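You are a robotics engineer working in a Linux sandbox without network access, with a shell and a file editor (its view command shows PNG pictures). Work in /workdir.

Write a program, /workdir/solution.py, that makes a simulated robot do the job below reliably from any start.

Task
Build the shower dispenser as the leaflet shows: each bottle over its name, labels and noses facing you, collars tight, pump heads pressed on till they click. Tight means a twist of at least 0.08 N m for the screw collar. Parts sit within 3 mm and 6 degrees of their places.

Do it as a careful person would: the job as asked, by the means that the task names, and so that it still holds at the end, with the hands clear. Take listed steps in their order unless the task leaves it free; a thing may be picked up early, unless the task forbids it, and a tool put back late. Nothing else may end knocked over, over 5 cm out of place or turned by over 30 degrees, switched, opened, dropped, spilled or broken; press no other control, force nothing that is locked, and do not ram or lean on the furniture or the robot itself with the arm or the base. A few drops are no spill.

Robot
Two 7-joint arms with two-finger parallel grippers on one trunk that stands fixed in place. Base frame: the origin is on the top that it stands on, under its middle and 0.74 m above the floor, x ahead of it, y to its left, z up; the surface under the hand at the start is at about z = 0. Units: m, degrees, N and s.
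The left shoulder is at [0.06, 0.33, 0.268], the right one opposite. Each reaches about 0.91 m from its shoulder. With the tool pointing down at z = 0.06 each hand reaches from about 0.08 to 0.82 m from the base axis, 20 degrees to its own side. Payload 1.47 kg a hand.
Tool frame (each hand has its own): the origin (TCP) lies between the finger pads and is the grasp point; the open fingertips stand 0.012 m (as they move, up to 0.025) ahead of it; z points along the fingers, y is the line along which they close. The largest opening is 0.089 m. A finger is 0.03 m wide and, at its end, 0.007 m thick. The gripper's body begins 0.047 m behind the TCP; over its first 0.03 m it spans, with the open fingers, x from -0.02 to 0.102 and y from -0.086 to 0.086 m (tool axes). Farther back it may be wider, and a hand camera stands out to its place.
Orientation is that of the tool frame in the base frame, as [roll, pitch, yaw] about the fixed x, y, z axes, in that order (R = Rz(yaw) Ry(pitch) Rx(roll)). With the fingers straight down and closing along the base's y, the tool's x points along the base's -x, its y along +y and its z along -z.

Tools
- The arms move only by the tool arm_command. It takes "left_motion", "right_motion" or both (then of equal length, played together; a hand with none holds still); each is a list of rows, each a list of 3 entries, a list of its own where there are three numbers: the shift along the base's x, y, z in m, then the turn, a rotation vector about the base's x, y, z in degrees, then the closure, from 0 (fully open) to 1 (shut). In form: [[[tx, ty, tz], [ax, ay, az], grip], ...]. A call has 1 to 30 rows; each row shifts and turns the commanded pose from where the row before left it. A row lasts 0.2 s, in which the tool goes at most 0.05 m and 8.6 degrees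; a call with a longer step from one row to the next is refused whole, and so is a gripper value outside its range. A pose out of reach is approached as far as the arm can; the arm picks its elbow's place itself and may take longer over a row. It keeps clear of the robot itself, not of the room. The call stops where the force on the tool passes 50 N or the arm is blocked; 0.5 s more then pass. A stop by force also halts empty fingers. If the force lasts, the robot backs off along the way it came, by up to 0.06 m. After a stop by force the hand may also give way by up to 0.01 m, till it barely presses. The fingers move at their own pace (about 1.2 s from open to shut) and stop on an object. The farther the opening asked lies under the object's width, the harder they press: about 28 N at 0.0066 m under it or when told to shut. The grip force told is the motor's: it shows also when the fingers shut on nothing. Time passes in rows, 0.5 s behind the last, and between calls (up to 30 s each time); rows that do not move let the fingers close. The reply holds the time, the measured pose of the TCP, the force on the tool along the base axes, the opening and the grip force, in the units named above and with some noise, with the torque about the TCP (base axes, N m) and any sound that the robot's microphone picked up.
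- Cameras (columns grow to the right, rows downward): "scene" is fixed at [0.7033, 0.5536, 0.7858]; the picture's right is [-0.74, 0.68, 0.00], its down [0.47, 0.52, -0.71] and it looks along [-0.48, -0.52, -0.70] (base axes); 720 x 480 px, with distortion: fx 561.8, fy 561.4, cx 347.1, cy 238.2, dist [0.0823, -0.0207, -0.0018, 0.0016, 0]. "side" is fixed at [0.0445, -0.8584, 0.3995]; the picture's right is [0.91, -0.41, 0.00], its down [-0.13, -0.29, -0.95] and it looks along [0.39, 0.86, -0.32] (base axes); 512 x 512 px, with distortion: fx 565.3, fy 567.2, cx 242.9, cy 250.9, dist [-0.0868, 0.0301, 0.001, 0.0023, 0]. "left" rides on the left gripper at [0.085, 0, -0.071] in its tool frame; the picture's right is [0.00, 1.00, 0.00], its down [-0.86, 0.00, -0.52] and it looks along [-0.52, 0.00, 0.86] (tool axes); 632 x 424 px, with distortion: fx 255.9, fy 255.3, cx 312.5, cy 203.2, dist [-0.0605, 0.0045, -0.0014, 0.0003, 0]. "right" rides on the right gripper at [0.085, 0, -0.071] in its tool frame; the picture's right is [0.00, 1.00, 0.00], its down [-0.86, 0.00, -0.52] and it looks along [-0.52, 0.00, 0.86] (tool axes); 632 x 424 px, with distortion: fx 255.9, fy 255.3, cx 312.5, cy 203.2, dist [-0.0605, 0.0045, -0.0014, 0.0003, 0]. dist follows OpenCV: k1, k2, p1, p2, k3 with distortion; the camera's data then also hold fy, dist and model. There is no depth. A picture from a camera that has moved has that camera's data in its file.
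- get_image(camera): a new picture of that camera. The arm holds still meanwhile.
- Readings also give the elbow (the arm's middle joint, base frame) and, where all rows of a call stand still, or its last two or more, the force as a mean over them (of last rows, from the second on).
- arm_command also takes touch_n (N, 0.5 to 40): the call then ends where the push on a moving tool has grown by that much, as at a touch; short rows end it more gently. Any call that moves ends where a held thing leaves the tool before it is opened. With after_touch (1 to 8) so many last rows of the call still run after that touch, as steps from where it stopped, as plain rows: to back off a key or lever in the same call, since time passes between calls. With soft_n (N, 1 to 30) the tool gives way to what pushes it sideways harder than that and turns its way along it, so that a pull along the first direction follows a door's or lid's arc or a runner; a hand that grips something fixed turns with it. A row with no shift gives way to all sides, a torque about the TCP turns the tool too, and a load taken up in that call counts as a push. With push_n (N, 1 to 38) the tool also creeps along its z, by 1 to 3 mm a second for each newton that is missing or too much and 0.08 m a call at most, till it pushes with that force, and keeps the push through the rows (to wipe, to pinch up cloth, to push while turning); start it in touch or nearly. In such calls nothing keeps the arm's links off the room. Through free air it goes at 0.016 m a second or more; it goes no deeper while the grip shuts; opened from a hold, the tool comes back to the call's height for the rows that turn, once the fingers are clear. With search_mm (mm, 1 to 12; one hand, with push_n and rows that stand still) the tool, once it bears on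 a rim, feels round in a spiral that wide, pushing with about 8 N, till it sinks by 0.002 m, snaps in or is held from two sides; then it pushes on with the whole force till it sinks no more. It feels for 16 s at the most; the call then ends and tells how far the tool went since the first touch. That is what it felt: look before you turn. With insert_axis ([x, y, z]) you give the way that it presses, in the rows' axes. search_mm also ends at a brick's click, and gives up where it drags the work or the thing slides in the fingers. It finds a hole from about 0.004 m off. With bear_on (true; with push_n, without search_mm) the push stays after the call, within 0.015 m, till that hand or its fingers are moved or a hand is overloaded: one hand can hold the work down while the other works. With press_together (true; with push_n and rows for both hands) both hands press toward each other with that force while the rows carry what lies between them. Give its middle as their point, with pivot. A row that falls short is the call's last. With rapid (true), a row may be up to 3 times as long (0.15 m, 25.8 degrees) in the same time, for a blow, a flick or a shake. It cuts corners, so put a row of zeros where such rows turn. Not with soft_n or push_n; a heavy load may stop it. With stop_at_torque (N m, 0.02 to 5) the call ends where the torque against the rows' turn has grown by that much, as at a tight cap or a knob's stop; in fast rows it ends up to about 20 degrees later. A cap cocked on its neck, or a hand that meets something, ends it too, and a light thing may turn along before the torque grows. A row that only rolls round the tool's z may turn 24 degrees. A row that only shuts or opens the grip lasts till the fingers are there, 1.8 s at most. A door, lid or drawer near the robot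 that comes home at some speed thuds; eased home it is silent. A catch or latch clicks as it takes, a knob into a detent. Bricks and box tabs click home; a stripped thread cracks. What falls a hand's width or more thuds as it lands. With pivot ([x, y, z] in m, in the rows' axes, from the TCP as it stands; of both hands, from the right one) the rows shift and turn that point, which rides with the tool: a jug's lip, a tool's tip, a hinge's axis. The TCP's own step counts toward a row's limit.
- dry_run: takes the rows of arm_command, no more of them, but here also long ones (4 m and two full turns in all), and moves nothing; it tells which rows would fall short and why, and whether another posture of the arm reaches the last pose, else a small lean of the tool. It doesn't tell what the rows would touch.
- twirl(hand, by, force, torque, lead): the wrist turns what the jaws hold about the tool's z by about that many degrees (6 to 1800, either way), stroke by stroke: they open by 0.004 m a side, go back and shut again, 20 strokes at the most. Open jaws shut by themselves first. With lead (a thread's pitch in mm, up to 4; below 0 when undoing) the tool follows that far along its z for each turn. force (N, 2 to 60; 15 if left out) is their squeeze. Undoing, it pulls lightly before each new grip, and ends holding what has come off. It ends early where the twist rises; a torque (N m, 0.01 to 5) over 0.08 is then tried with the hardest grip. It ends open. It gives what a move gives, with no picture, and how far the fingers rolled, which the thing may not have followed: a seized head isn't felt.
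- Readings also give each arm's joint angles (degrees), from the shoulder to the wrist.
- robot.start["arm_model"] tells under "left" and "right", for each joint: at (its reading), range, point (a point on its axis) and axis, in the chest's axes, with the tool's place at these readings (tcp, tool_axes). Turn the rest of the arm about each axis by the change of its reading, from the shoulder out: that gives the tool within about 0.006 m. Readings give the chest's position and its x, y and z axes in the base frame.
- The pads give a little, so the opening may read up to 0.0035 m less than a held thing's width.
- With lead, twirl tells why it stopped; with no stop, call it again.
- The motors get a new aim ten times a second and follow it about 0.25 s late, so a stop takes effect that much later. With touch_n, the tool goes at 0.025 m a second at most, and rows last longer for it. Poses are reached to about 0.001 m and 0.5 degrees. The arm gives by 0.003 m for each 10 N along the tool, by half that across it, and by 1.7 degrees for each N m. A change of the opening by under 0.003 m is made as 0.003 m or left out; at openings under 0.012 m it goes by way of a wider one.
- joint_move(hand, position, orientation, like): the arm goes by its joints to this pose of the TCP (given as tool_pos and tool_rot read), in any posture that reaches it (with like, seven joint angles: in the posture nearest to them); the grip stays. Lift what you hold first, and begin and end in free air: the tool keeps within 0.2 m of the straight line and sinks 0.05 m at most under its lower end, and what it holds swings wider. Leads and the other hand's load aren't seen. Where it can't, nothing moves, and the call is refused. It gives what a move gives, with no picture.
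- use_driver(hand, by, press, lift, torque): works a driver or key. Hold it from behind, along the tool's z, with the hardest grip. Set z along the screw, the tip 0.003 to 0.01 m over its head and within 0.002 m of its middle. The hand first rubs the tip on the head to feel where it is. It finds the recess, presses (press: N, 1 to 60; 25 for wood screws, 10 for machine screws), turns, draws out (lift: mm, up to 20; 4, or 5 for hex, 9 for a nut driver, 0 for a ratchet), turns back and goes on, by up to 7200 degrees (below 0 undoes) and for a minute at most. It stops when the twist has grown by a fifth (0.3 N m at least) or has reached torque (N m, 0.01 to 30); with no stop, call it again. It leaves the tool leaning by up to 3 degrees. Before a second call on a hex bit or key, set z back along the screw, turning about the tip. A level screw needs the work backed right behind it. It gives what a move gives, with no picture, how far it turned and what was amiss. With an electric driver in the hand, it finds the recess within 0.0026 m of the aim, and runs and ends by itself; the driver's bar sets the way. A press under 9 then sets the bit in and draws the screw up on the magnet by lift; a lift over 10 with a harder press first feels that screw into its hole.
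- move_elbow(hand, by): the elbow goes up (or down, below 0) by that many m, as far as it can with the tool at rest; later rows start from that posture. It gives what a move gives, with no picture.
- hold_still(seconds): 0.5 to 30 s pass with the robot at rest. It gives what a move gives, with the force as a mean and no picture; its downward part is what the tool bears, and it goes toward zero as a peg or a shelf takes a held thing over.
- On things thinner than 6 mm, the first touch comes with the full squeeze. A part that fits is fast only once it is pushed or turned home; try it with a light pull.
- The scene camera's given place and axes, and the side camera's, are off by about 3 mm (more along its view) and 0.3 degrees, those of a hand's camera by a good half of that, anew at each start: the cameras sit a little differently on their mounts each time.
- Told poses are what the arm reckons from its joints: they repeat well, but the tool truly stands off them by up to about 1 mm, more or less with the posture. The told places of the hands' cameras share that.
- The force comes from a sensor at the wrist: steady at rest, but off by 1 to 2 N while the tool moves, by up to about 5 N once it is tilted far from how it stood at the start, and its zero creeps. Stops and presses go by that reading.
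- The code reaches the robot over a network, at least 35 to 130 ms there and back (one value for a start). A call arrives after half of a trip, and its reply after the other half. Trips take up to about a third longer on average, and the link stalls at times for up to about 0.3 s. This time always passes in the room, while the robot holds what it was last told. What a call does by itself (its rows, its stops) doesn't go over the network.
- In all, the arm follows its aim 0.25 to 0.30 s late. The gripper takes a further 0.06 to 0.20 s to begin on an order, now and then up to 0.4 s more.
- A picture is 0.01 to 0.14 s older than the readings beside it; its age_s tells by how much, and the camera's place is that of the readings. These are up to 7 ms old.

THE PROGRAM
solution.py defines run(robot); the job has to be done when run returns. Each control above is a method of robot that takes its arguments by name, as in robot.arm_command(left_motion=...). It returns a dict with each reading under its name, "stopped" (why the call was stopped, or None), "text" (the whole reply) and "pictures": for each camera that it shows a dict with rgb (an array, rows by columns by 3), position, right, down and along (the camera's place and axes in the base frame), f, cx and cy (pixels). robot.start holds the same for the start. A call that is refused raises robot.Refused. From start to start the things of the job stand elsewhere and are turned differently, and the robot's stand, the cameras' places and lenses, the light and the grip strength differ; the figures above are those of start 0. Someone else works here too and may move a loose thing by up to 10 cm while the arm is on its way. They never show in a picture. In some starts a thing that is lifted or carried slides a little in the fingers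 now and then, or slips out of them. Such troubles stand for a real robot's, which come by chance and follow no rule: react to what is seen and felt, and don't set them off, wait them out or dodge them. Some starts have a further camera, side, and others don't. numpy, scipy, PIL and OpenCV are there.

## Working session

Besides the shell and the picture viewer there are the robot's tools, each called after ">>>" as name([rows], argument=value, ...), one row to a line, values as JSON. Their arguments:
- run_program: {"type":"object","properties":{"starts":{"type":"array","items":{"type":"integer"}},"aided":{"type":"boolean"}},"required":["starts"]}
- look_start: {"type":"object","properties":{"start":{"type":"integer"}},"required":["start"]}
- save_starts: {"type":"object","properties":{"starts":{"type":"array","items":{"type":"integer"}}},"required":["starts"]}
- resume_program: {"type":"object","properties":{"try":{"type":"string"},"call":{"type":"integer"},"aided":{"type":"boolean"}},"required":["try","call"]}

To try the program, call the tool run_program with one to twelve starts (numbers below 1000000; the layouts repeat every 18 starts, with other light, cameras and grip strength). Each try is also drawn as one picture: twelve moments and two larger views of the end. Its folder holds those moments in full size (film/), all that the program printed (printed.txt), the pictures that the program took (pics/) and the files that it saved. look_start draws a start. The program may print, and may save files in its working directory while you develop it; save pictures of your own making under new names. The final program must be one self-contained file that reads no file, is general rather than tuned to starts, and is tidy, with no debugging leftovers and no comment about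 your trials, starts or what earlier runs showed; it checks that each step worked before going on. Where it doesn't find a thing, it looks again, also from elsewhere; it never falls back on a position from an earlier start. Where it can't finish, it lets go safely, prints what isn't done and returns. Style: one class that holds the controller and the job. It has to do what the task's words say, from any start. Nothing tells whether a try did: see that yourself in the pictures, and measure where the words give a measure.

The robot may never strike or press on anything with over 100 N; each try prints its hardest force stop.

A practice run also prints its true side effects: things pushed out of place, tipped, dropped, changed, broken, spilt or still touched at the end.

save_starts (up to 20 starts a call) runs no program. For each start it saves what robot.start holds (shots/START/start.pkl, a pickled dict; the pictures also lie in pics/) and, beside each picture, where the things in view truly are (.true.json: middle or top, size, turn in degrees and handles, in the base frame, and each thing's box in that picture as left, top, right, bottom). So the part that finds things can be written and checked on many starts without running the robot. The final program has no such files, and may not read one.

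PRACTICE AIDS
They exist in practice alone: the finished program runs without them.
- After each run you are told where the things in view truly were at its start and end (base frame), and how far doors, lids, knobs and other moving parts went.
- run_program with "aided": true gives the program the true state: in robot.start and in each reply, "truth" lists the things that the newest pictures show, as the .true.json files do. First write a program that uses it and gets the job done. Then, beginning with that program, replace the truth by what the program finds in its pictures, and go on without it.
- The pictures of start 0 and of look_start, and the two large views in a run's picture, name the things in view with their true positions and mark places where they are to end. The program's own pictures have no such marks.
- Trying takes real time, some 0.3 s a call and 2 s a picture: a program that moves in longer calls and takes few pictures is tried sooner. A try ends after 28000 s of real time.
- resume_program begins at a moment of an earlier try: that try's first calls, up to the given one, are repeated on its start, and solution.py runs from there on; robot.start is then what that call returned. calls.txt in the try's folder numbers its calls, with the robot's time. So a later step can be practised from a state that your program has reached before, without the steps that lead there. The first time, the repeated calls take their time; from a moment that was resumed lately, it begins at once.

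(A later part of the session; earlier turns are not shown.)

>>> run_program(starts=[128,129,131,132,133,134,135,136,137,138,139,140], aided=true)

```text
start 128: the program ran to its end; ended at 1556 s after 705 calls; force stops 0; side effects: none; picture: runs/023_start128/film.png
truly, at the start (base frame, m): slate holder middle [0.262, -0.01, 0.068], turned -42.0 degrees; square green bottle middle [0.394, 0.261, 0.068], turned -129.0 degrees; square cream bottle middle [0.278, 0.205, 0.076], turned -22.0 degrees; square brown bottle middle [0.289, 0.315, 0.076], turned -84.0 degrees; locking bar middle [0.204, 0.306, 0.02], turned -84.0 degrees; dip-tube pump middle [0.34, -0.225, 0.088], turned -90.0 degrees; dip-tube pump middle [0.34, -0.28, 0.088], turned -90.0 degrees; dip-tube pump middle [0.34, -0.335, 0.088], turned -90.0 degrees; screw collar middle [0.27, -0.225, 0.019], turned -90.0 degrees; pump head middle [0.191, -0.221, 0.019], turned -73.0 degrees; screw collar middle [0.27, -0.28, 0.019], turned -90.0 degrees; pump head middle [0.202, -0.28, 0.019], turned -90.0 degrees; screw collar middle [0.264, -0.356, 0.019], turned -112.0 degrees; pump head middle [0.202, -0.335, 0.019], turned -90.0 degrees; dispenser leaflet middle [0.519, -0.052, 0.133], turned -90.0 degrees; yellow t-shirt middle [0.506, -0.442, 0.031], its own corners (two of the hem, then the upper outer ends) [[0.474, -0.453, 0.009], [0.5, -0.46, 0.001], [0.564, -0.528, 0.001], [0.479, -0.342, 0.002]], the middle of its top edge [0.549, -0.425, 0.002], 22% lying open
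truly, at the end (base frame, m): slate holder middle [0.314, 0.005, 0.068], turned -90.0 degrees; square green bottle middle [0.314, 0.072, 0.082], turned -89.0 degrees; square cream bottle middle [0.315, 0.006, 0.082], turned -89.0 degrees; square brown bottle middle [0.315, -0.06, 0.082], turned -90.0 degrees; locking bar middle [0.314, 0.006, 0.125], turned -90.0 degrees; dip-tube pump middle [0.314, 0.072, 0.107], turned 13.0 degrees; dip-tube pump middle [0.315, 0.005, 0.107], turned -4.0 degrees; dip-tube pump middle [0.315, -0.061, 0.107], turned -4.0 degrees; screw collar middle [0.314, 0.072, 0.143], turned 135.0 degrees; pump head middle [0.298, 0.072, 0.184], turned -89.0 degrees; screw collar middle [0.315, 0.006, 0.143], turned 161.0 degrees; pump head middle [0.299, 0.005, 0.184], turned -89.0 degrees; screw collar middle [0.315, -0.06, 0.143], turned -11.0 degrees; pump head middle [0.299, -0.061, 0.184], turned -90.0 degrees; bottle board middle [0.249, 0.311, 0.008], turned -84.0 degrees; pump board middle [0.27, -0.28, 0.065], turned -90.0 degrees
Trouble: the bar slipped out of the left hand.
The dispenser is built.

start 129: the program ran to its end; ended at 2121 s after 965 calls; force stops 0; side effects: ds head1 on the floor; picture: runs/023_start129/film.png
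truly, at the start (base frame, m): slate holder middle [0.253, 0.003, 0.068], turned -85.0 degrees; square green bottle middle [0.291, 0.3, 0.076], turned -23.0 degrees; square cream bottle middle [0.286, 0.379, 0.076], turned 149.0 degrees; square brown bottle middle [0.393, 0.349, 0.068], turned 125.0 degrees; locking bar middle [0.215, 0.29, 0.02], turned -90.0 degrees; dip-tube pump middle [0.34, -0.225, 0.088], turned -90.0 degrees; dip-tube pump middle [0.34, -0.28, 0.088], turned -90.0 degrees; dip-tube pump middle [0.34, -0.335, 0.088], turned -90.0 degrees; screw collar middle [0.266, -0.179, 0.017], turned -151.0 degrees; pump head middle [0.202, -0.225, 0.019], turned -90.0 degrees; screw collar middle [0.27, -0.28, 0.019], turned -90.0 degrees; pump head middle [0.202, -0.28, 0.019], turned -90.0 degrees; screw collar middle [0.281, -0.334, 0.019], turned 57.0 degrees; pump head middle [0.176, -0.362, 0.019], turned -99.0 degrees; pump board middle [0.27, -0.28, 0.065], turned -90.0 degrees; dispenser leaflet middle [0.506, -0.012, 0.133], turned -93.0 degrees
truly, at the end (base frame, m): slate holder middle [0.297, 0.016, 0.068], turned -90.0 degrees; square green bottle middle [0.297, 0.083, 0.082], turned -90.0 degrees; square cream bottle middle [0.297, 0.016, 0.082], turned -90.0 degrees; square brown bottle middle [0.297, -0.05, 0.082], turned -89.0 degrees; locking bar middle [0.297, 0.017, 0.125], turned -90.0 degrees; dip-tube pump middle [0.297, 0.083, 0.107], turned -10.0 degrees; dip-tube pump middle [0.297, 0.016, 0.107], turned 32.0 degrees; dip-tube pump middle [0.298, -0.05, 0.107], turned 170.0 degrees; screw collar middle [0.297, -0.05, 0.143], turned -162.0 degrees; pump head middle [0.281, 0.083, 0.184], turned -90.0 degrees; screw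 collar middle [0.297, 0.083, 0.143], turned 159.0 degrees; pump head middle [-0.038, 0.697, -0.729], turned -36.0 degrees; screw collar middle [0.297, 0.016, 0.143], turned -141.0 degrees; pump head middle [0.281, 0.017, 0.184], turned -91.0 degrees; pump board middle [0.27, -0.28, 0.065], turned -90.0 degrees
Trouble: the head slipped out of the right hand.
Trouble: the left arm finds no free way.
Trouble: no hand gets a good grip on a head.
Trouble: the head slipped out of the left hand.
Trouble: no camera gets a close view of the head.
Trouble: a head isn't where it seemed to be.
Trouble: there is no loose head.
Trouble: there is no loose head.
Not fitted: head.

start 131: the program ran to its end; ended at 1637 s after 741 calls; force stops 0; side effects: none; picture: runs/023_start131/film.png
truly, at the start (base frame, m): slate holder middle [0.281, -0.005, 0.068], turned 29.0 degrees; square green bottle middle [0.441, 0.278, 0.068], turned 21.0 degrees; square cream bottle middle [0.351, 0.411, 0.076], turned -90.0 degrees; square brown bottle middle [0.441, 0.423, 0.068], turned -17.0 degrees; locking bar middle [0.265, 0.326, 0.02], turned -90.0 degrees; dip-tube pump middle [0.39, -0.175, 0.088], turned -90.0 degrees; dip-tube pump middle [0.39, -0.23, 0.088], turned -90.0 degrees; dip-tube pump middle [0.39, -0.285, 0.088], turned -90.0 degrees; screw collar middle [0.32, -0.175, 0.019], turned -90.0 degrees; pump head middle [0.252, -0.175, 0.019], turned -90.0 degrees; screw collar middle [0.32, -0.23, 0.019], turned -90.0 degrees; pump head middle [0.252, -0.23, 0.019], turned -90.0 degrees; screw collar middle [0.334, -0.303, 0.019], turned 140.0 degrees; pump head middle [0.199, -0.337, 0.009], turned -98.0 degrees; pump board middle [0.32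, -0.23, 0.065], turned -90.0 degrees; dispenser leaflet middle [0.552, -0.035, 0.133], turned -85.0 degrees
truly, at the end (base frame, m): slate holder middle [0.308, 0.041, 0.068], turned -90.0 degrees; square green bottle middle [0.308, 0.107, 0.082], turned -90.0 degrees; square cream bottle middle [0.308, 0.041, 0.082], turned -89.0 degrees; square brown bottle middle [0.309, -0.026, 0.082], turned -90.0 degrees; locking bar middle [0.308, 0.041, 0.125], turned 90.0 degrees; dip-tube pump middle [0.308, 0.107, 0.107], turned 142.0 degrees; dip-tube pump middle [0.307, 0.041, 0.107], turned -45.0 degrees; dip-tube pump middle [0.309, -0.025, 0.107], turned -55.0 degrees; screw collar middle [0.308, 0.107, 0.143], turned -46.0 degrees; pump head middle [0.292, 0.107, 0.184], turned -90.0 degrees; screw collar middle [0.308, 0.041, 0.143], turned -89.0 degrees; pump head middle [0.292, 0.041, 0.184], turned -90.0 degrees; screw collar middle [0.309, -0.026, 0.143], turned -177.0 degrees; pump head middle [0.293, -0.025, 0.183], turned -91.0 degrees; bottle board middle [0.31, 0.326, 0.008], turned -90.0 degrees
The dispenser is built.

start 132: the program ran to its end; ended at 1762 s after 751 calls; force stops 0; side effects: none; picture: runs/023_start132/film.png
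truly, at the start (base frame, m): slate holder middle [0.348, -0.059, 0.068], turned -11.0 degrees; square green bottle middle [0.382, 0.271, 0.076], turned -178.0 degrees; square cream bottle middle [0.483, 0.326, 0.068], turned 161.0 degrees; square brown bottle middle [0.514, 0.222, 0.023], turned -96.0 degrees; locking bar middle [0.315, 0.24, 0.02], turned -90.0 degrees; dip-tube pump middle [0.44, -0.275, 0.088], turned -90.0 degrees; dip-tube pump middle [0.44, -0.33, 0.088], turned -90.0 degrees; dip-tube pump middle [0.44, -0.385, 0.088], turned -90.0 degrees; screw collar middle [0.325, -0.223, 0.016], turned 40.0 degrees; pump head middle [0.302, -0.275, 0.019], turned -90.0 degrees; screw collar middle [0.37, -0.33, 0.019], turned -90.0 degrees; pump head middle [0.243, -0.33, 0.008], turned -99.0 degrees; screw collar middle [0.392, -0.432, 0.017], turned 128.0 degrees; pump head middle [0.289, -0.395, 0.019], turned -177.0 degrees; dispenser leaflet middle [0.609, -0.076, 0.133], turned -92.0 degrees; pump board middle [0.37, -0.33, 0.065], turned -90.0 degrees
truly, at the end (base frame, m): slate holder middle [0.414, -0.044, 0.068], turned -90.0 degrees; square green bottle middle [0.413, 0.022, 0.082], turned -90.0 degrees; square cream bottle middle [0.414, -0.044, 0.082], turned -90.0 degrees; square brown bottle middle [0.414, -0.11, 0.082], turned -90.0 degrees; locking bar middle [0.414, -0.044, 0.125], turned -90.0 degrees; dip-tube pump middle [0.413, 0.022, 0.107], turned 20.0 degrees; dip-tube pump middle [0.414, -0.044, 0.107], turned 17.0 degrees; dip-tube pump middle [0.414, -0.11, 0.107], turned -10.0 degrees; screw collar middle [0.413, 0.022, 0.143], turned -44.0 degrees; pump head middle [0.397, 0.022, 0.184], turned -92.0 degrees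; screw collar middle [0.414, -0.044, 0.143], turned -46.0 degrees; pump head middle [0.398, -0.11, 0.184], turned -89.0 degrees; screw collar middle [0.414, -0.11, 0.143], turned -141.0 degrees; pump head middle [0.398, -0.044, 0.184], turned -90.0 degrees; pump board middle [0.37, -0.33, 0.065], turned -90.0 degrees
Trouble: the left arm finds no free way.
The dispenser is built.

start 133: the program ran to its end; ended at 1466 s after 704 calls; force stops 0; side effects: ds collar2 is still touched; picture: runs/023_start133/film.png
truly, at the start (base frame, m): slate holder middle [0.305, 0.047, 0.068], turned 100.0 degrees; square green bottle middle [0.327, 0.233, 0.076], turned 102.0 degrees; square cream bottle middle [0.3, 0.425, 0.076], turned -90.0 degrees; square brown bottle middle [0.395, 0.311, 0.068], turned -64.0 degrees; locking bar middle [0.215, 0.34, 0.02], turned -90.0 degrees; dip-tube pump middle [0.34, -0.175, 0.088], turned -90.0 degrees; dip-tube pump middle [0.34, -0.23, 0.088], turned -90.0 degrees; dip-tube pump middle [0.34, -0.285, 0.088], turned -90.0 degrees; screw collar middle [0.27, -0.175, 0.019], turned -90.0 degrees; pump head middle [0.195, -0.158, 0.019], turned -79.0 degrees; screw collar middle [0.27, -0.23, 0.019], turned -90.0 degrees; pump head middle [0.202, -0.23, 0.019], turned -90.0 degrees; screw collar middle [0.291, -0.301, 0.019], turned -30.0 degrees; pump head middle [0.202, -0.285, 0.019], turned -90.0 degrees; pump board middle [0.27, -0.23, 0.065], turned -90.0 degrees; dispenser leaflet middle [0.512, 0.007, 0.133], turned -90.0 degrees
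truly, at the end (base frame, m): slate holder middle [0.317, 0.047, 0.068], turned -90.0 degrees; square green bottle middle [0.317, 0.113, 0.082], turned -90.0 degrees; square cream bottle middle [0.317, 0.047, 0.082], turned -90.0 degrees; square brown bottle middle [0.316, -0.019, 0.082], turned -91.0 degrees; locking bar middle [0.317, 0.048, 0.125], turned -90.0 degrees; dip-tube pump middle [0.318, 0.114, 0.107], turned -172.0 degrees; dip-tube pump middle [0.317, 0.047, 0.107], turned 6.0 degrees; dip-tube pump middle [0.317, -0.019, 0.107], turned -172.0 degrees; screw collar middle [0.317, 0.113, 0.143], turned -45.0 degrees; pump head middle [0.14, -0.158, 0.011], turned -64.0 degrees; screw collar middle [0.317, 0.047, 0.143], turned -77.0 degrees; pump head middle [0.196, -0.229, 0.019], turned -90.0 degrees; screw collar middle [0.253, -0.175, 0.351], turned -29.0 degrees; pump head middle [0.196, -0.284, 0.019], turned -90.0 degrees; pump board middle [0.263, -0.228, 0.065], turned -90.0 degrees; dispenser leaflet middle [0.512, 0.007, 0.133], turned -90.0 degrees
Trouble: the left arm finds no free way.
Trouble: the left arm finds no free way.
Trouble: the left arm finds no free way.
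Trouble: the left arm finds no free way.
Trouble: the left arm finds no free way.
Trouble: the left arm finds no free way.
Trouble: the left arm finds no free way.
Trouble: the left arm finds no free way.
Trouble: the left arm finds no free way.
Trouble: the left arm finds no free way.
Not fitted: collar, head, head, head.

start 134: the program ran to its end; ended at 1373 s after 598 calls; force stops 0; side effects: none; picture: runs/023_start134/film.png
truly, at the start (base frame, m): slate holder middle [0.352, -0.039, 0.068], turned -153.0 degrees; square green bottle middle [0.495, 0.213, 0.068], turned 55.0 degrees; square cream bottle middle [0.368, 0.17, 0.076], turned -148.0 degrees; square brown bottle middle [0.489, 0.312, 0.068], turned 111.0 degrees; locking bar middle [0.3, 0.234, 0.02], turned -95.0 degrees; dip-tube pump middle [0.44, -0.275, 0.088], turned -90.0 degrees; dip-tube pump middle [0.44, -0.33, 0.088], turned -90.0 degrees; dip-tube pump middle [0.44, -0.385, 0.088], turned -90.0 degrees; screw collar middle [0.374, -0.259, 0.019], turned 93.0 degrees; pump head middle [0.302, -0.275, 0.019], turned -90.0 degrees; screw collar middle [0.37, -0.33, 0.019], turned -90.0 degrees; pump head middle [0.306, -0.344, 0.019], turned 73.0 degrees; screw collar middle [0.385, -0.422, 0.019], turned -118.0 degrees; pump head middle [0.31, -0.408, 0.02], turned 162.0 degrees; dispenser leaflet middle [0.618, -0.083, 0.133], turned -92.0 degrees; pump board middle [0.37, -0.33, 0.065], turned -90.0 degrees
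truly, at the end (base frame, m): slate holder middle [0.338, -0.053, 0.068], turned -90.0 degrees; square green bottle middle [0.339, 0.013, 0.082], turned -90.0 degrees; square cream bottle middle [0.338, -0.053, 0.082], turned -90.0 degrees; square brown bottle middle [0.339, -0.119, 0.082], turned -90.0 degrees; locking bar middle [0.339, -0.053, 0.125], turned -90.0 degrees; dip-tube pump middle [0.339, 0.013, 0.107], turned -10.0 degrees; dip-tube pump middle [0.339, -0.053, 0.107], turned 72.0 degrees; dip-tube pump middle [0.338, -0.119, 0.107], turned -54.0 degrees; screw collar middle [0.339, 0.013, 0.143], turned 52.0 degrees; pump head middle [0.323, 0.013, 0.185], turned -91.0 degrees; screw collar middle [0.338, -0.053, 0.143], turned -46.0 degrees; pump head middle [0.323, -0.053, 0.184], turned -90.0 degrees; screw collar middle [0.339, -0.119, 0.143], turned 93.0 degrees; pump head middle [0.323, -0.119, 0.184], turned -90.0 degrees
The dispenser is built.

start 135: the program ran to its end; ended at 1411 s after 606 calls; force stops 0; side effects: none; picture: runs/023_start135/film.png
truly, at the start (base frame, m): slate holder middle [0.35, -0.001, 0.068], turned -169.0 degrees; square green bottle middle [0.486, 0.242, 0.068], turned -113.0 degrees; square cream bottle middle [0.411, 0.147, 0.076], turned 34.0 degrees; square brown bottle middle [0.413, 0.33, 0.076], turned 102.0 degrees; locking bar middle [0.315, 0.24, 0.02], turned -90.0 degrees; dip-tube pump middle [0.44, -0.275, 0.088], turned -90.0 degrees; dip-tube pump middle [0.44, -0.33, 0.088], turned -90.0 degrees; dip-tube pump middle [0.44, -0.385, 0.088], turned -90.0 degrees; screw collar middle [0.37, -0.275, 0.019], turned -90.0 degrees; pump head middle [0.302, -0.275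, 0.019], turned -90.0 degrees; screw collar middle [0.342, -0.379, 0.019], turned -114.0 degrees; pump head middle [0.302, -0.33, 0.019], turned -90.0 degrees; screw collar middle [0.276, -0.408, 0.019], turned -63.0 degrees; pump head middle [0.285, -0.21, 0.01], turned 167.0 degrees; pump board middle [0.37, -0.33, 0.065], turned -90.0 degrees; dispenser leaflet middle [0.615, -0.085, 0.133], turned -88.0 degrees
truly, at the end (base frame, m): slate holder middle [0.409, -0.061, 0.068], turned -90.0 degrees; square green bottle middle [0.41, 0.006, 0.082], turned -90.0 degrees; square cream bottle middle [0.409, -0.06, 0.082], turned -90.0 degrees; square brown bottle middle [0.408, -0.126, 0.082], turned -90.0 degrees; locking bar middle [0.409, -0.06, 0.125], turned 90.0 degrees; dip-tube pump middle [0.41, 0.006, 0.107], turned 7.0 degrees; dip-tube pump middle [0.409, -0.061, 0.107], turned 25.0 degrees; dip-tube pump middle [0.409, -0.126, 0.107], turned 121.0 degrees; screw collar middle [0.41, 0.006, 0.143], turned -82.0 degrees; pump head middle [0.393, -0.061, 0.184], turned -90.0 degrees; screw collar middle [0.409, -0.06, 0.143], turned -145.0 degrees; pump head middle [0.394, -0.126, 0.184], turned -91.0 degrees; screw collar middle [0.408, -0.126, 0.143], turned -63.0 degrees; pump head middle [0.394, 0.006, 0.184], turned -90.0 degrees; pump board middle [0.37, -0.33, 0.065], turned -90.0 degrees
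The dispenser is built.

start 136: the program ran to its end; ended at 1657 s after 731 calls; force stops 0; side effects: none; picture: runs/023_start136/film.png
truly, at the start (base frame, m): slate holder middle [0.29, -0.109, 0.068], turned -91.0 degrees; square green bottle middle [0.475, 0.165, 0.023], turned 119.0 degrees; square cream bottle middle [0.36, 0.267, 0.076], turned -92.0 degrees; square brown bottle middle [0.485, 0.234, 0.023], turned -69.0 degrees; locking bar middle [0.272, 0.185, 0.02], turned -92.0 degrees; dip-tube pump middle [0.39, -0.325, 0.088], turned -90.0 degrees; dip-tube pump middle [0.39, -0.38, 0.088], turned -90.0 degrees; dip-tube pump middle [0.39, -0.435, 0.088], turned -90.0 degrees; screw collar middle [0.326, -0.286, 0.019], turned -27.0 degrees; pump head middle [0.274, -0.289, 0.011], turned 5.0 degrees; screw collar middle [0.212, -0.322, 0.017], turned -107.0 degrees; pump head middle [0.252, -0.38, 0.019], turned -90.0 degrees; screw collar middle [0.315, -0.487, 0.016], turned 70.0 degrees; pump head middle [0.251, -0.451, 0.019], turned -93.0 degrees; dispenser leaflet middle [0.558, -0.125, 0.133], turned -90.0 degrees; bottle board middle [0.317, 0.184, 0.008], turned -92.0 degrees
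truly, at the end (base frame, m): slate holder middle [0.347, -0.093, 0.068], turned -90.0 degrees; square green bottle middle [0.347, -0.027, 0.082], turned -89.0 degrees; square cream bottle middle [0.347, -0.093, 0.082], turned -89.0 degrees; square brown bottle middle [0.348, -0.159, 0.082], turned -90.0 degrees; locking bar middle [0.347, -0.093, 0.125], turned 90.0 degrees; dip-tube pump middle [0.346, -0.028, 0.107], turned 12.0 degrees; dip-tube pump middle [0.348, -0.093, 0.107], turned 179.0 degrees; dip-tube pump middle [0.348, -0.159, 0.107], turned 177.0 degrees; screw collar middle [0.347, -0.027, 0.143], turned -65.0 degrees; pump head middle [0.33, -0.028, 0.184], turned -90.0 degrees; screw collar middle [0.348, -0.159, 0.143], turned 31.0 degrees; pump head middle [0.332, -0.093, 0.184], turned -90.0 degrees; screw collar middle [0.347, -0.093, 0.143], turned 163.0 degrees; pump head middle [0.332, -0.159, 0.184], turned -90.0 degrees; pump board middle [0.319, -0.38, 0.065], turned -90.0 degrees
The dispenser is built.

start 137: the program ran to its end; ended at 2179 s after 983 calls; force stops 0; side effects: none; picture: runs/023_start137/film.png
truly, at the start (base frame, m): slate holder middle [0.235, 0.104, 0.068], turned -100.0 degrees; square green bottle middle [0.371, 0.195, 0.023], turned 158.0 degrees; square cream bottle middle [0.36, 0.421, 0.073], turned 135.0 degrees; square brown bottle middle [0.374, 0.34, 0.068], turned 165.0 degrees; locking bar middle [0.215, 0.39, 0.02], turned -90.0 degrees; dip-tube pump middle [0.34, -0.125, 0.088], turned -90.0 degrees; dip-tube pump middle [0.34, -0.18, 0.088], turned -90.0 degrees; dip-tube pump middle [0.34, -0.235, 0.088], turned -90.0 degrees; screw collar middle [0.291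, -0.129, 0.019], turned -29.0 degrees; pump head middle [0.197, -0.077, 0.019], turned -144.0 degrees; screw collar middle [0.362, -0.288, 0.016], turned -93.0 degrees; pump head middle [0.149, -0.151, 0.011], turned -78.0 degrees; screw collar middle [0.272, -0.264, 0.019], turned 31.0 degrees; pump head middle [0.189, -0.265, 0.019], turned -40.0 degrees; dispenser leaflet middle [0.513, 0.083, 0.133], turned -89.0 degrees; pump board middle [0.27, -0.18, 0.065], turned -90.0 degrees
truly, at the end (base frame, m): slate holder middle [0.181, 0.081, 0.068], turned -91.0 degrees; square green bottle middle [0.182, 0.147, 0.082], turned -91.0 degrees; square cream bottle middle [0.181, 0.082, 0.082], turned -91.0 degrees; square brown bottle middle [0.18, 0.016, 0.082], turned -92.0 degrees; locking bar middle [0.181, 0.081, 0.125], turned -91.0 degrees; dip-tube pump middle [0.182, 0.147, 0.107], turned 171.0 degrees; dip-tube pump middle [0.181, 0.082, 0.107], turned -9.0 degrees; dip-tube pump middle [0.18, 0.015, 0.107], turned -38.0 degrees; screw collar middle [0.181, 0.082, 0.143], turned -31.0 degrees; pump head middle [0.166, 0.147, 0.184], turned -91.0 degrees; screw collar middle [0.182, 0.147, 0.143], turned -135.0 degrees; pump head middle [0.165, 0.082, 0.184], turned -91.0 degrees; screw collar middle [0.18, 0.016, 0.143], turned 125.0 degrees; pump head middle [0.164, 0.017, 0.182], turned -94.0 degrees; bottle board middle [0.26, 0.39, 0.008], turned -90.0 degrees
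Trouble: no camera gets a close view of the head.
Trouble: the holder isn't where it was.
Trouble: no camera gets a close view of the cream.
Trouble: the right arm finds no free way.
Trouble: the left arm finds no free way.
Trouble: a nose doesn't face the robot.
Trouble: a nose doesn't face the robot.
The dispenser is built.

start 138: the program ran to its end; ended at 1455 s after 613 calls; force stops 0; side effects: none; picture: runs/023_start138/film.png
truly, at the start (base frame, m): slate holder middle [0.354, -0.097, 0.068], turned 37.0 degrees; square green bottle middle [0.469, 0.083, 0.068], turned 176.0 degrees; square cream bottle middle [0.386, 0.256, 0.076], turned 16.0 degrees; square brown bottle middle [0.369, 0.159, 0.076], turned 96.0 degrees; locking bar middle [0.301, 0.18, 0.02], turned -86.0 degrees; dip-tube pump middle [0.44, -0.325, 0.088], turned -90.0 degrees; dip-tube pump middle [0.44, -0.38, 0.088], turned -90.0 degrees; dip-tube pump middle [0.44, -0.435, 0.088], turned -90.0 degrees; screw collar middle [0.366, -0.247, 0.011], turned 91.0 degrees; pump head middle [0.375, -0.314, 0.019], turned -148.0 degrees; screw collar middle [0.37, -0.38, 0.019], turned -90.0 degrees; pump head middle [0.262, -0.313, 0.011], turned 177.0 degrees; screw collar middle [0.387, -0.464, 0.019], turned -58.0 degrees; pump head middle [0.301, -0.533, 0.011], turned -86.0 degrees; dispenser leaflet middle [0.617, -0.121, 0.133], turned -89.0 degrees; pump board middle [0.37, -0.38, 0.065], turned -90.0 degrees
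truly, at the end (base frame, m): slate holder middle [0.22, -0.067, 0.068], turned -91.0 degrees; square green bottle middle [0.22, -0.002, 0.082], turned -90.0 degrees; square cream bottle middle [0.22, -0.067, 0.082], turned -90.0 degrees; square brown bottle middle [0.219, -0.134, 0.082], turned -91.0 degrees; locking bar middle [0.22, -0.067, 0.125], turned -91.0 degrees; dip-tube pump middle [0.22, -0.001, 0.107], turned 116.0 degrees; dip-tube pump middle [0.22, -0.068, 0.107], turned 8.0 degrees; dip-tube pump middle [0.219, -0.133, 0.107], turned -1.0 degrees; screw collar middle [0.22, -0.002, 0.143], turned 155.0 degrees; pump head middle [0.204, -0.068, 0.184], turned -90.0 degrees; screw collar middle [0.22, -0.067, 0.143], turned -92.0 degrees; pump head middle [0.205, -0.001, 0.184], turned -91.0 degrees; screw collar middle [0.219, -0.134, 0.143], turned -86.0 degrees; pump head middle [0.203, -0.133, 0.185], turned -91.0 degrees; pump board middle [0.37, -0.38, 0.065], turned -90.0 degrees
The dispenser is built.

start 139: the program ran to its end; ended at 1590 s after 706 calls; force stops 0; side effects: none; picture: runs/023_start139/film.png
truly, at the start (base frame, m): slate holder middle [0.337, 0.086, 0.068], turned 141.0 degrees; square green bottle middle [0.472, 0.28, 0.068], turned 35.0 degrees; square cream bottle middle [0.482, 0.352, 0.068], turned 89.0 degrees; square brown bottle middle [0.42, 0.423, 0.076], turned 170.0 degrees; locking bar middle [0.315, 0.39, 0.02], turned -90.0 degrees; dip-tube pump middle [0.44, -0.125, 0.088], turned -90.0 degrees; dip-tube pump middle [0.44, -0.18, 0.088], turned -90.0 degrees; dip-tube pump middle [0.44, -0.235, 0.088], turned -90.0 degrees; screw collar middle [0.311, -0.079, 0.018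], turned 93.0 degrees; pump head middle [0.368, -0.087, 0.019], turned -149.0 degrees; screw collar middle [0.39, -0.182, 0.019], turned -14.0 degrees; pump head middle [0.294, -0.329, 0.011], turned -95.0 degrees; screw collar middle [0.362, -0.254, 0.019], turned 171.0 degrees; pump head middle [0.273, -0.205, 0.019], turned 178.0 degrees; pump board middle [0.37, -0.18, 0.065], turned -90.0 degrees; bottle board middle [0.36, 0.39, 0.008], turned -90.0 degrees
truly, at the end (base frame, m): slate holder middle [0.338, 0.118, 0.068], turned -90.0 degrees; square green bottle middle [0.338, 0.185, 0.082], turned -90.0 degrees; square cream bottle middle [0.339, 0.119, 0.082], turned -89.0 degrees; square brown bottle middle [0.339, 0.052, 0.082], turned -89.0 degrees; locking bar middle [0.338, 0.118, 0.125], turned 91.0 degrees; dip-tube pump middle [0.338, 0.184, 0.107], turned 119.0 degrees; dip-tube pump middle [0.339, 0.119, 0.107], turned -151.0 degrees; dip-tube pump middle [0.339, 0.052, 0.107], turned 29.0 degrees; screw collar middle [0.339, 0.052, 0.143], turned 7.0 degrees; pump head middle [0.323, 0.184, 0.184], turned -89.0 degrees; screw collar middle [0.338, 0.185, 0.143], turned -17.0 degrees; pump head middle [0.323, 0.051, 0.184], turned -89.0 degrees; screw collar middle [0.339, 0.119, 0.143], turned 38.0 degrees; pump head middle [0.324, 0.119, 0.184], turned -90.0 degrees; bottle board middle [0.36, 0.39, 0.008], turned -90.0 degrees
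Trouble: the hands can't pass the head over.
The dispenser is built.

start 140: the program ran to its end; ended at 1573 s after 701 calls; force stops 0; side effects: none; picture: runs/023_start140/film.png
truly, at the start (base frame, m): slate holder middle [0.361, -0.016, 0.068], turned 172.0 degrees; square green bottle middle [0.507, 0.246, 0.062], turned 89.0 degrees; square cream bottle middle [0.49, 0.426, 0.068], turned -25.0 degrees; square brown bottle middle [0.507, 0.358, 0.023], turned 25.0 degrees; locking bar middle [0.313, 0.33, 0.02], turned -90.0 degrees; dip-tube pump middle [0.44, -0.175, 0.088], turned -90.0 degrees; dip-tube pump middle [0.44, -0.23, 0.088], turned -90.0 degrees; dip-tube pump middle [0.44, -0.285, 0.088], turned -90.0 degrees; screw collar middle [0.391, -0.157, 0.019], turned 19.0 degrees; pump head middle [0.302, -0.175, 0.019], turned -90.0 degrees; screw collar middle [0.37, -0.23, 0.019], turned -90.0 degrees; pump head middle [0.291, -0.23, 0.019], turned 19.0 degrees; screw collar middle [0.379, -0.29, 0.019], turned 100.0 degrees; pump head middle [0.303, -0.322, 0.019], turned 98.0 degrees; dispenser leaflet middle [0.605, 0.04, 0.133], turned -90.0 degrees; pump board middle [0.37, -0.23, 0.065], turned -90.0 degrees
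truly, at the end (base frame, m): slate holder middle [0.307, 0.044, 0.068], turned -90.0 degrees; square green bottle middle [0.307, 0.11, 0.082], turned -90.0 degrees; square cream bottle middle [0.307, 0.045, 0.082], turned -90.0 degrees; square brown bottle middle [0.306, -0.022, 0.082], turned -89.0 degrees; locking bar middle [0.307, 0.044, 0.125], turned 90.0 degrees; dip-tube pump middle [0.307, 0.109, 0.107], turned 172.0 degrees; dip-tube pump middle [0.307, 0.044, 0.107], turned -31.0 degrees; dip-tube pump middle [0.306, -0.022, 0.107], turned -25.0 degrees; screw collar middle [0.307, 0.11, 0.143], turned 3.0 degrees; pump head middle [0.291, 0.11, 0.184], turned -92.0 degrees; screw collar middle [0.307, 0.045, 0.143], turned -90.0 degrees; pump head middle [0.292, 0.043, 0.184], turned -88.0 degrees; screw collar middle [0.306, -0.022, 0.143], turned 144.0 degrees; pump head middle [0.29, -0.022, 0.184], turned -90.0 degrees
Trouble: the bar slipped out of the left hand.
The dispenser is built.
```

```bash
cd /workdir; ls; wc -l src/*.py; ls runs | grep ^023
```

```text
base.py
cl.py
core.py
cr.py
d2.sh
det.py
dev.py
ds.py
ed.py
fs.py
geo.py
go.py
hm.py
hv.py
kin.py
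lab.py
lg.sh
m.sh
mc.py
mc2.py
mc3.py
mk.sh
mo.py
mock.py
mv.py
nf.py
om.py
pics
plain.py
pr.sh
px.py
res.py
retrain.sh
rs.py
runs
shots
sl.py
sl2.py
solution.py
src
st.py
start0
su.sh
sv.py
t1.py
t1b.py
t2.py
t3.py
t4.py
tr.py
train.py
tt.py
v
vw.py
w3.py
x1.py
x2.py
x3.py
x4.py
x5.py
x6.py
x7.py
   150 src/a_geom.py
    31 src/b_colour.py
   196 src/b_shapes.py
    88 src/c_fit.py
    34 src/c_print.py
   273 src/c_search.py
   166 src/d_arm.py
   244 src/e_motion.py
   231 src/f_see.py
   596 src/g_job.py
  2009 total
023_start128
023_start129
023_start131
023_start132
023_start133
023_start134
023_start135
023_start136
023_start137
023_start138
023_start139
023_start140
```

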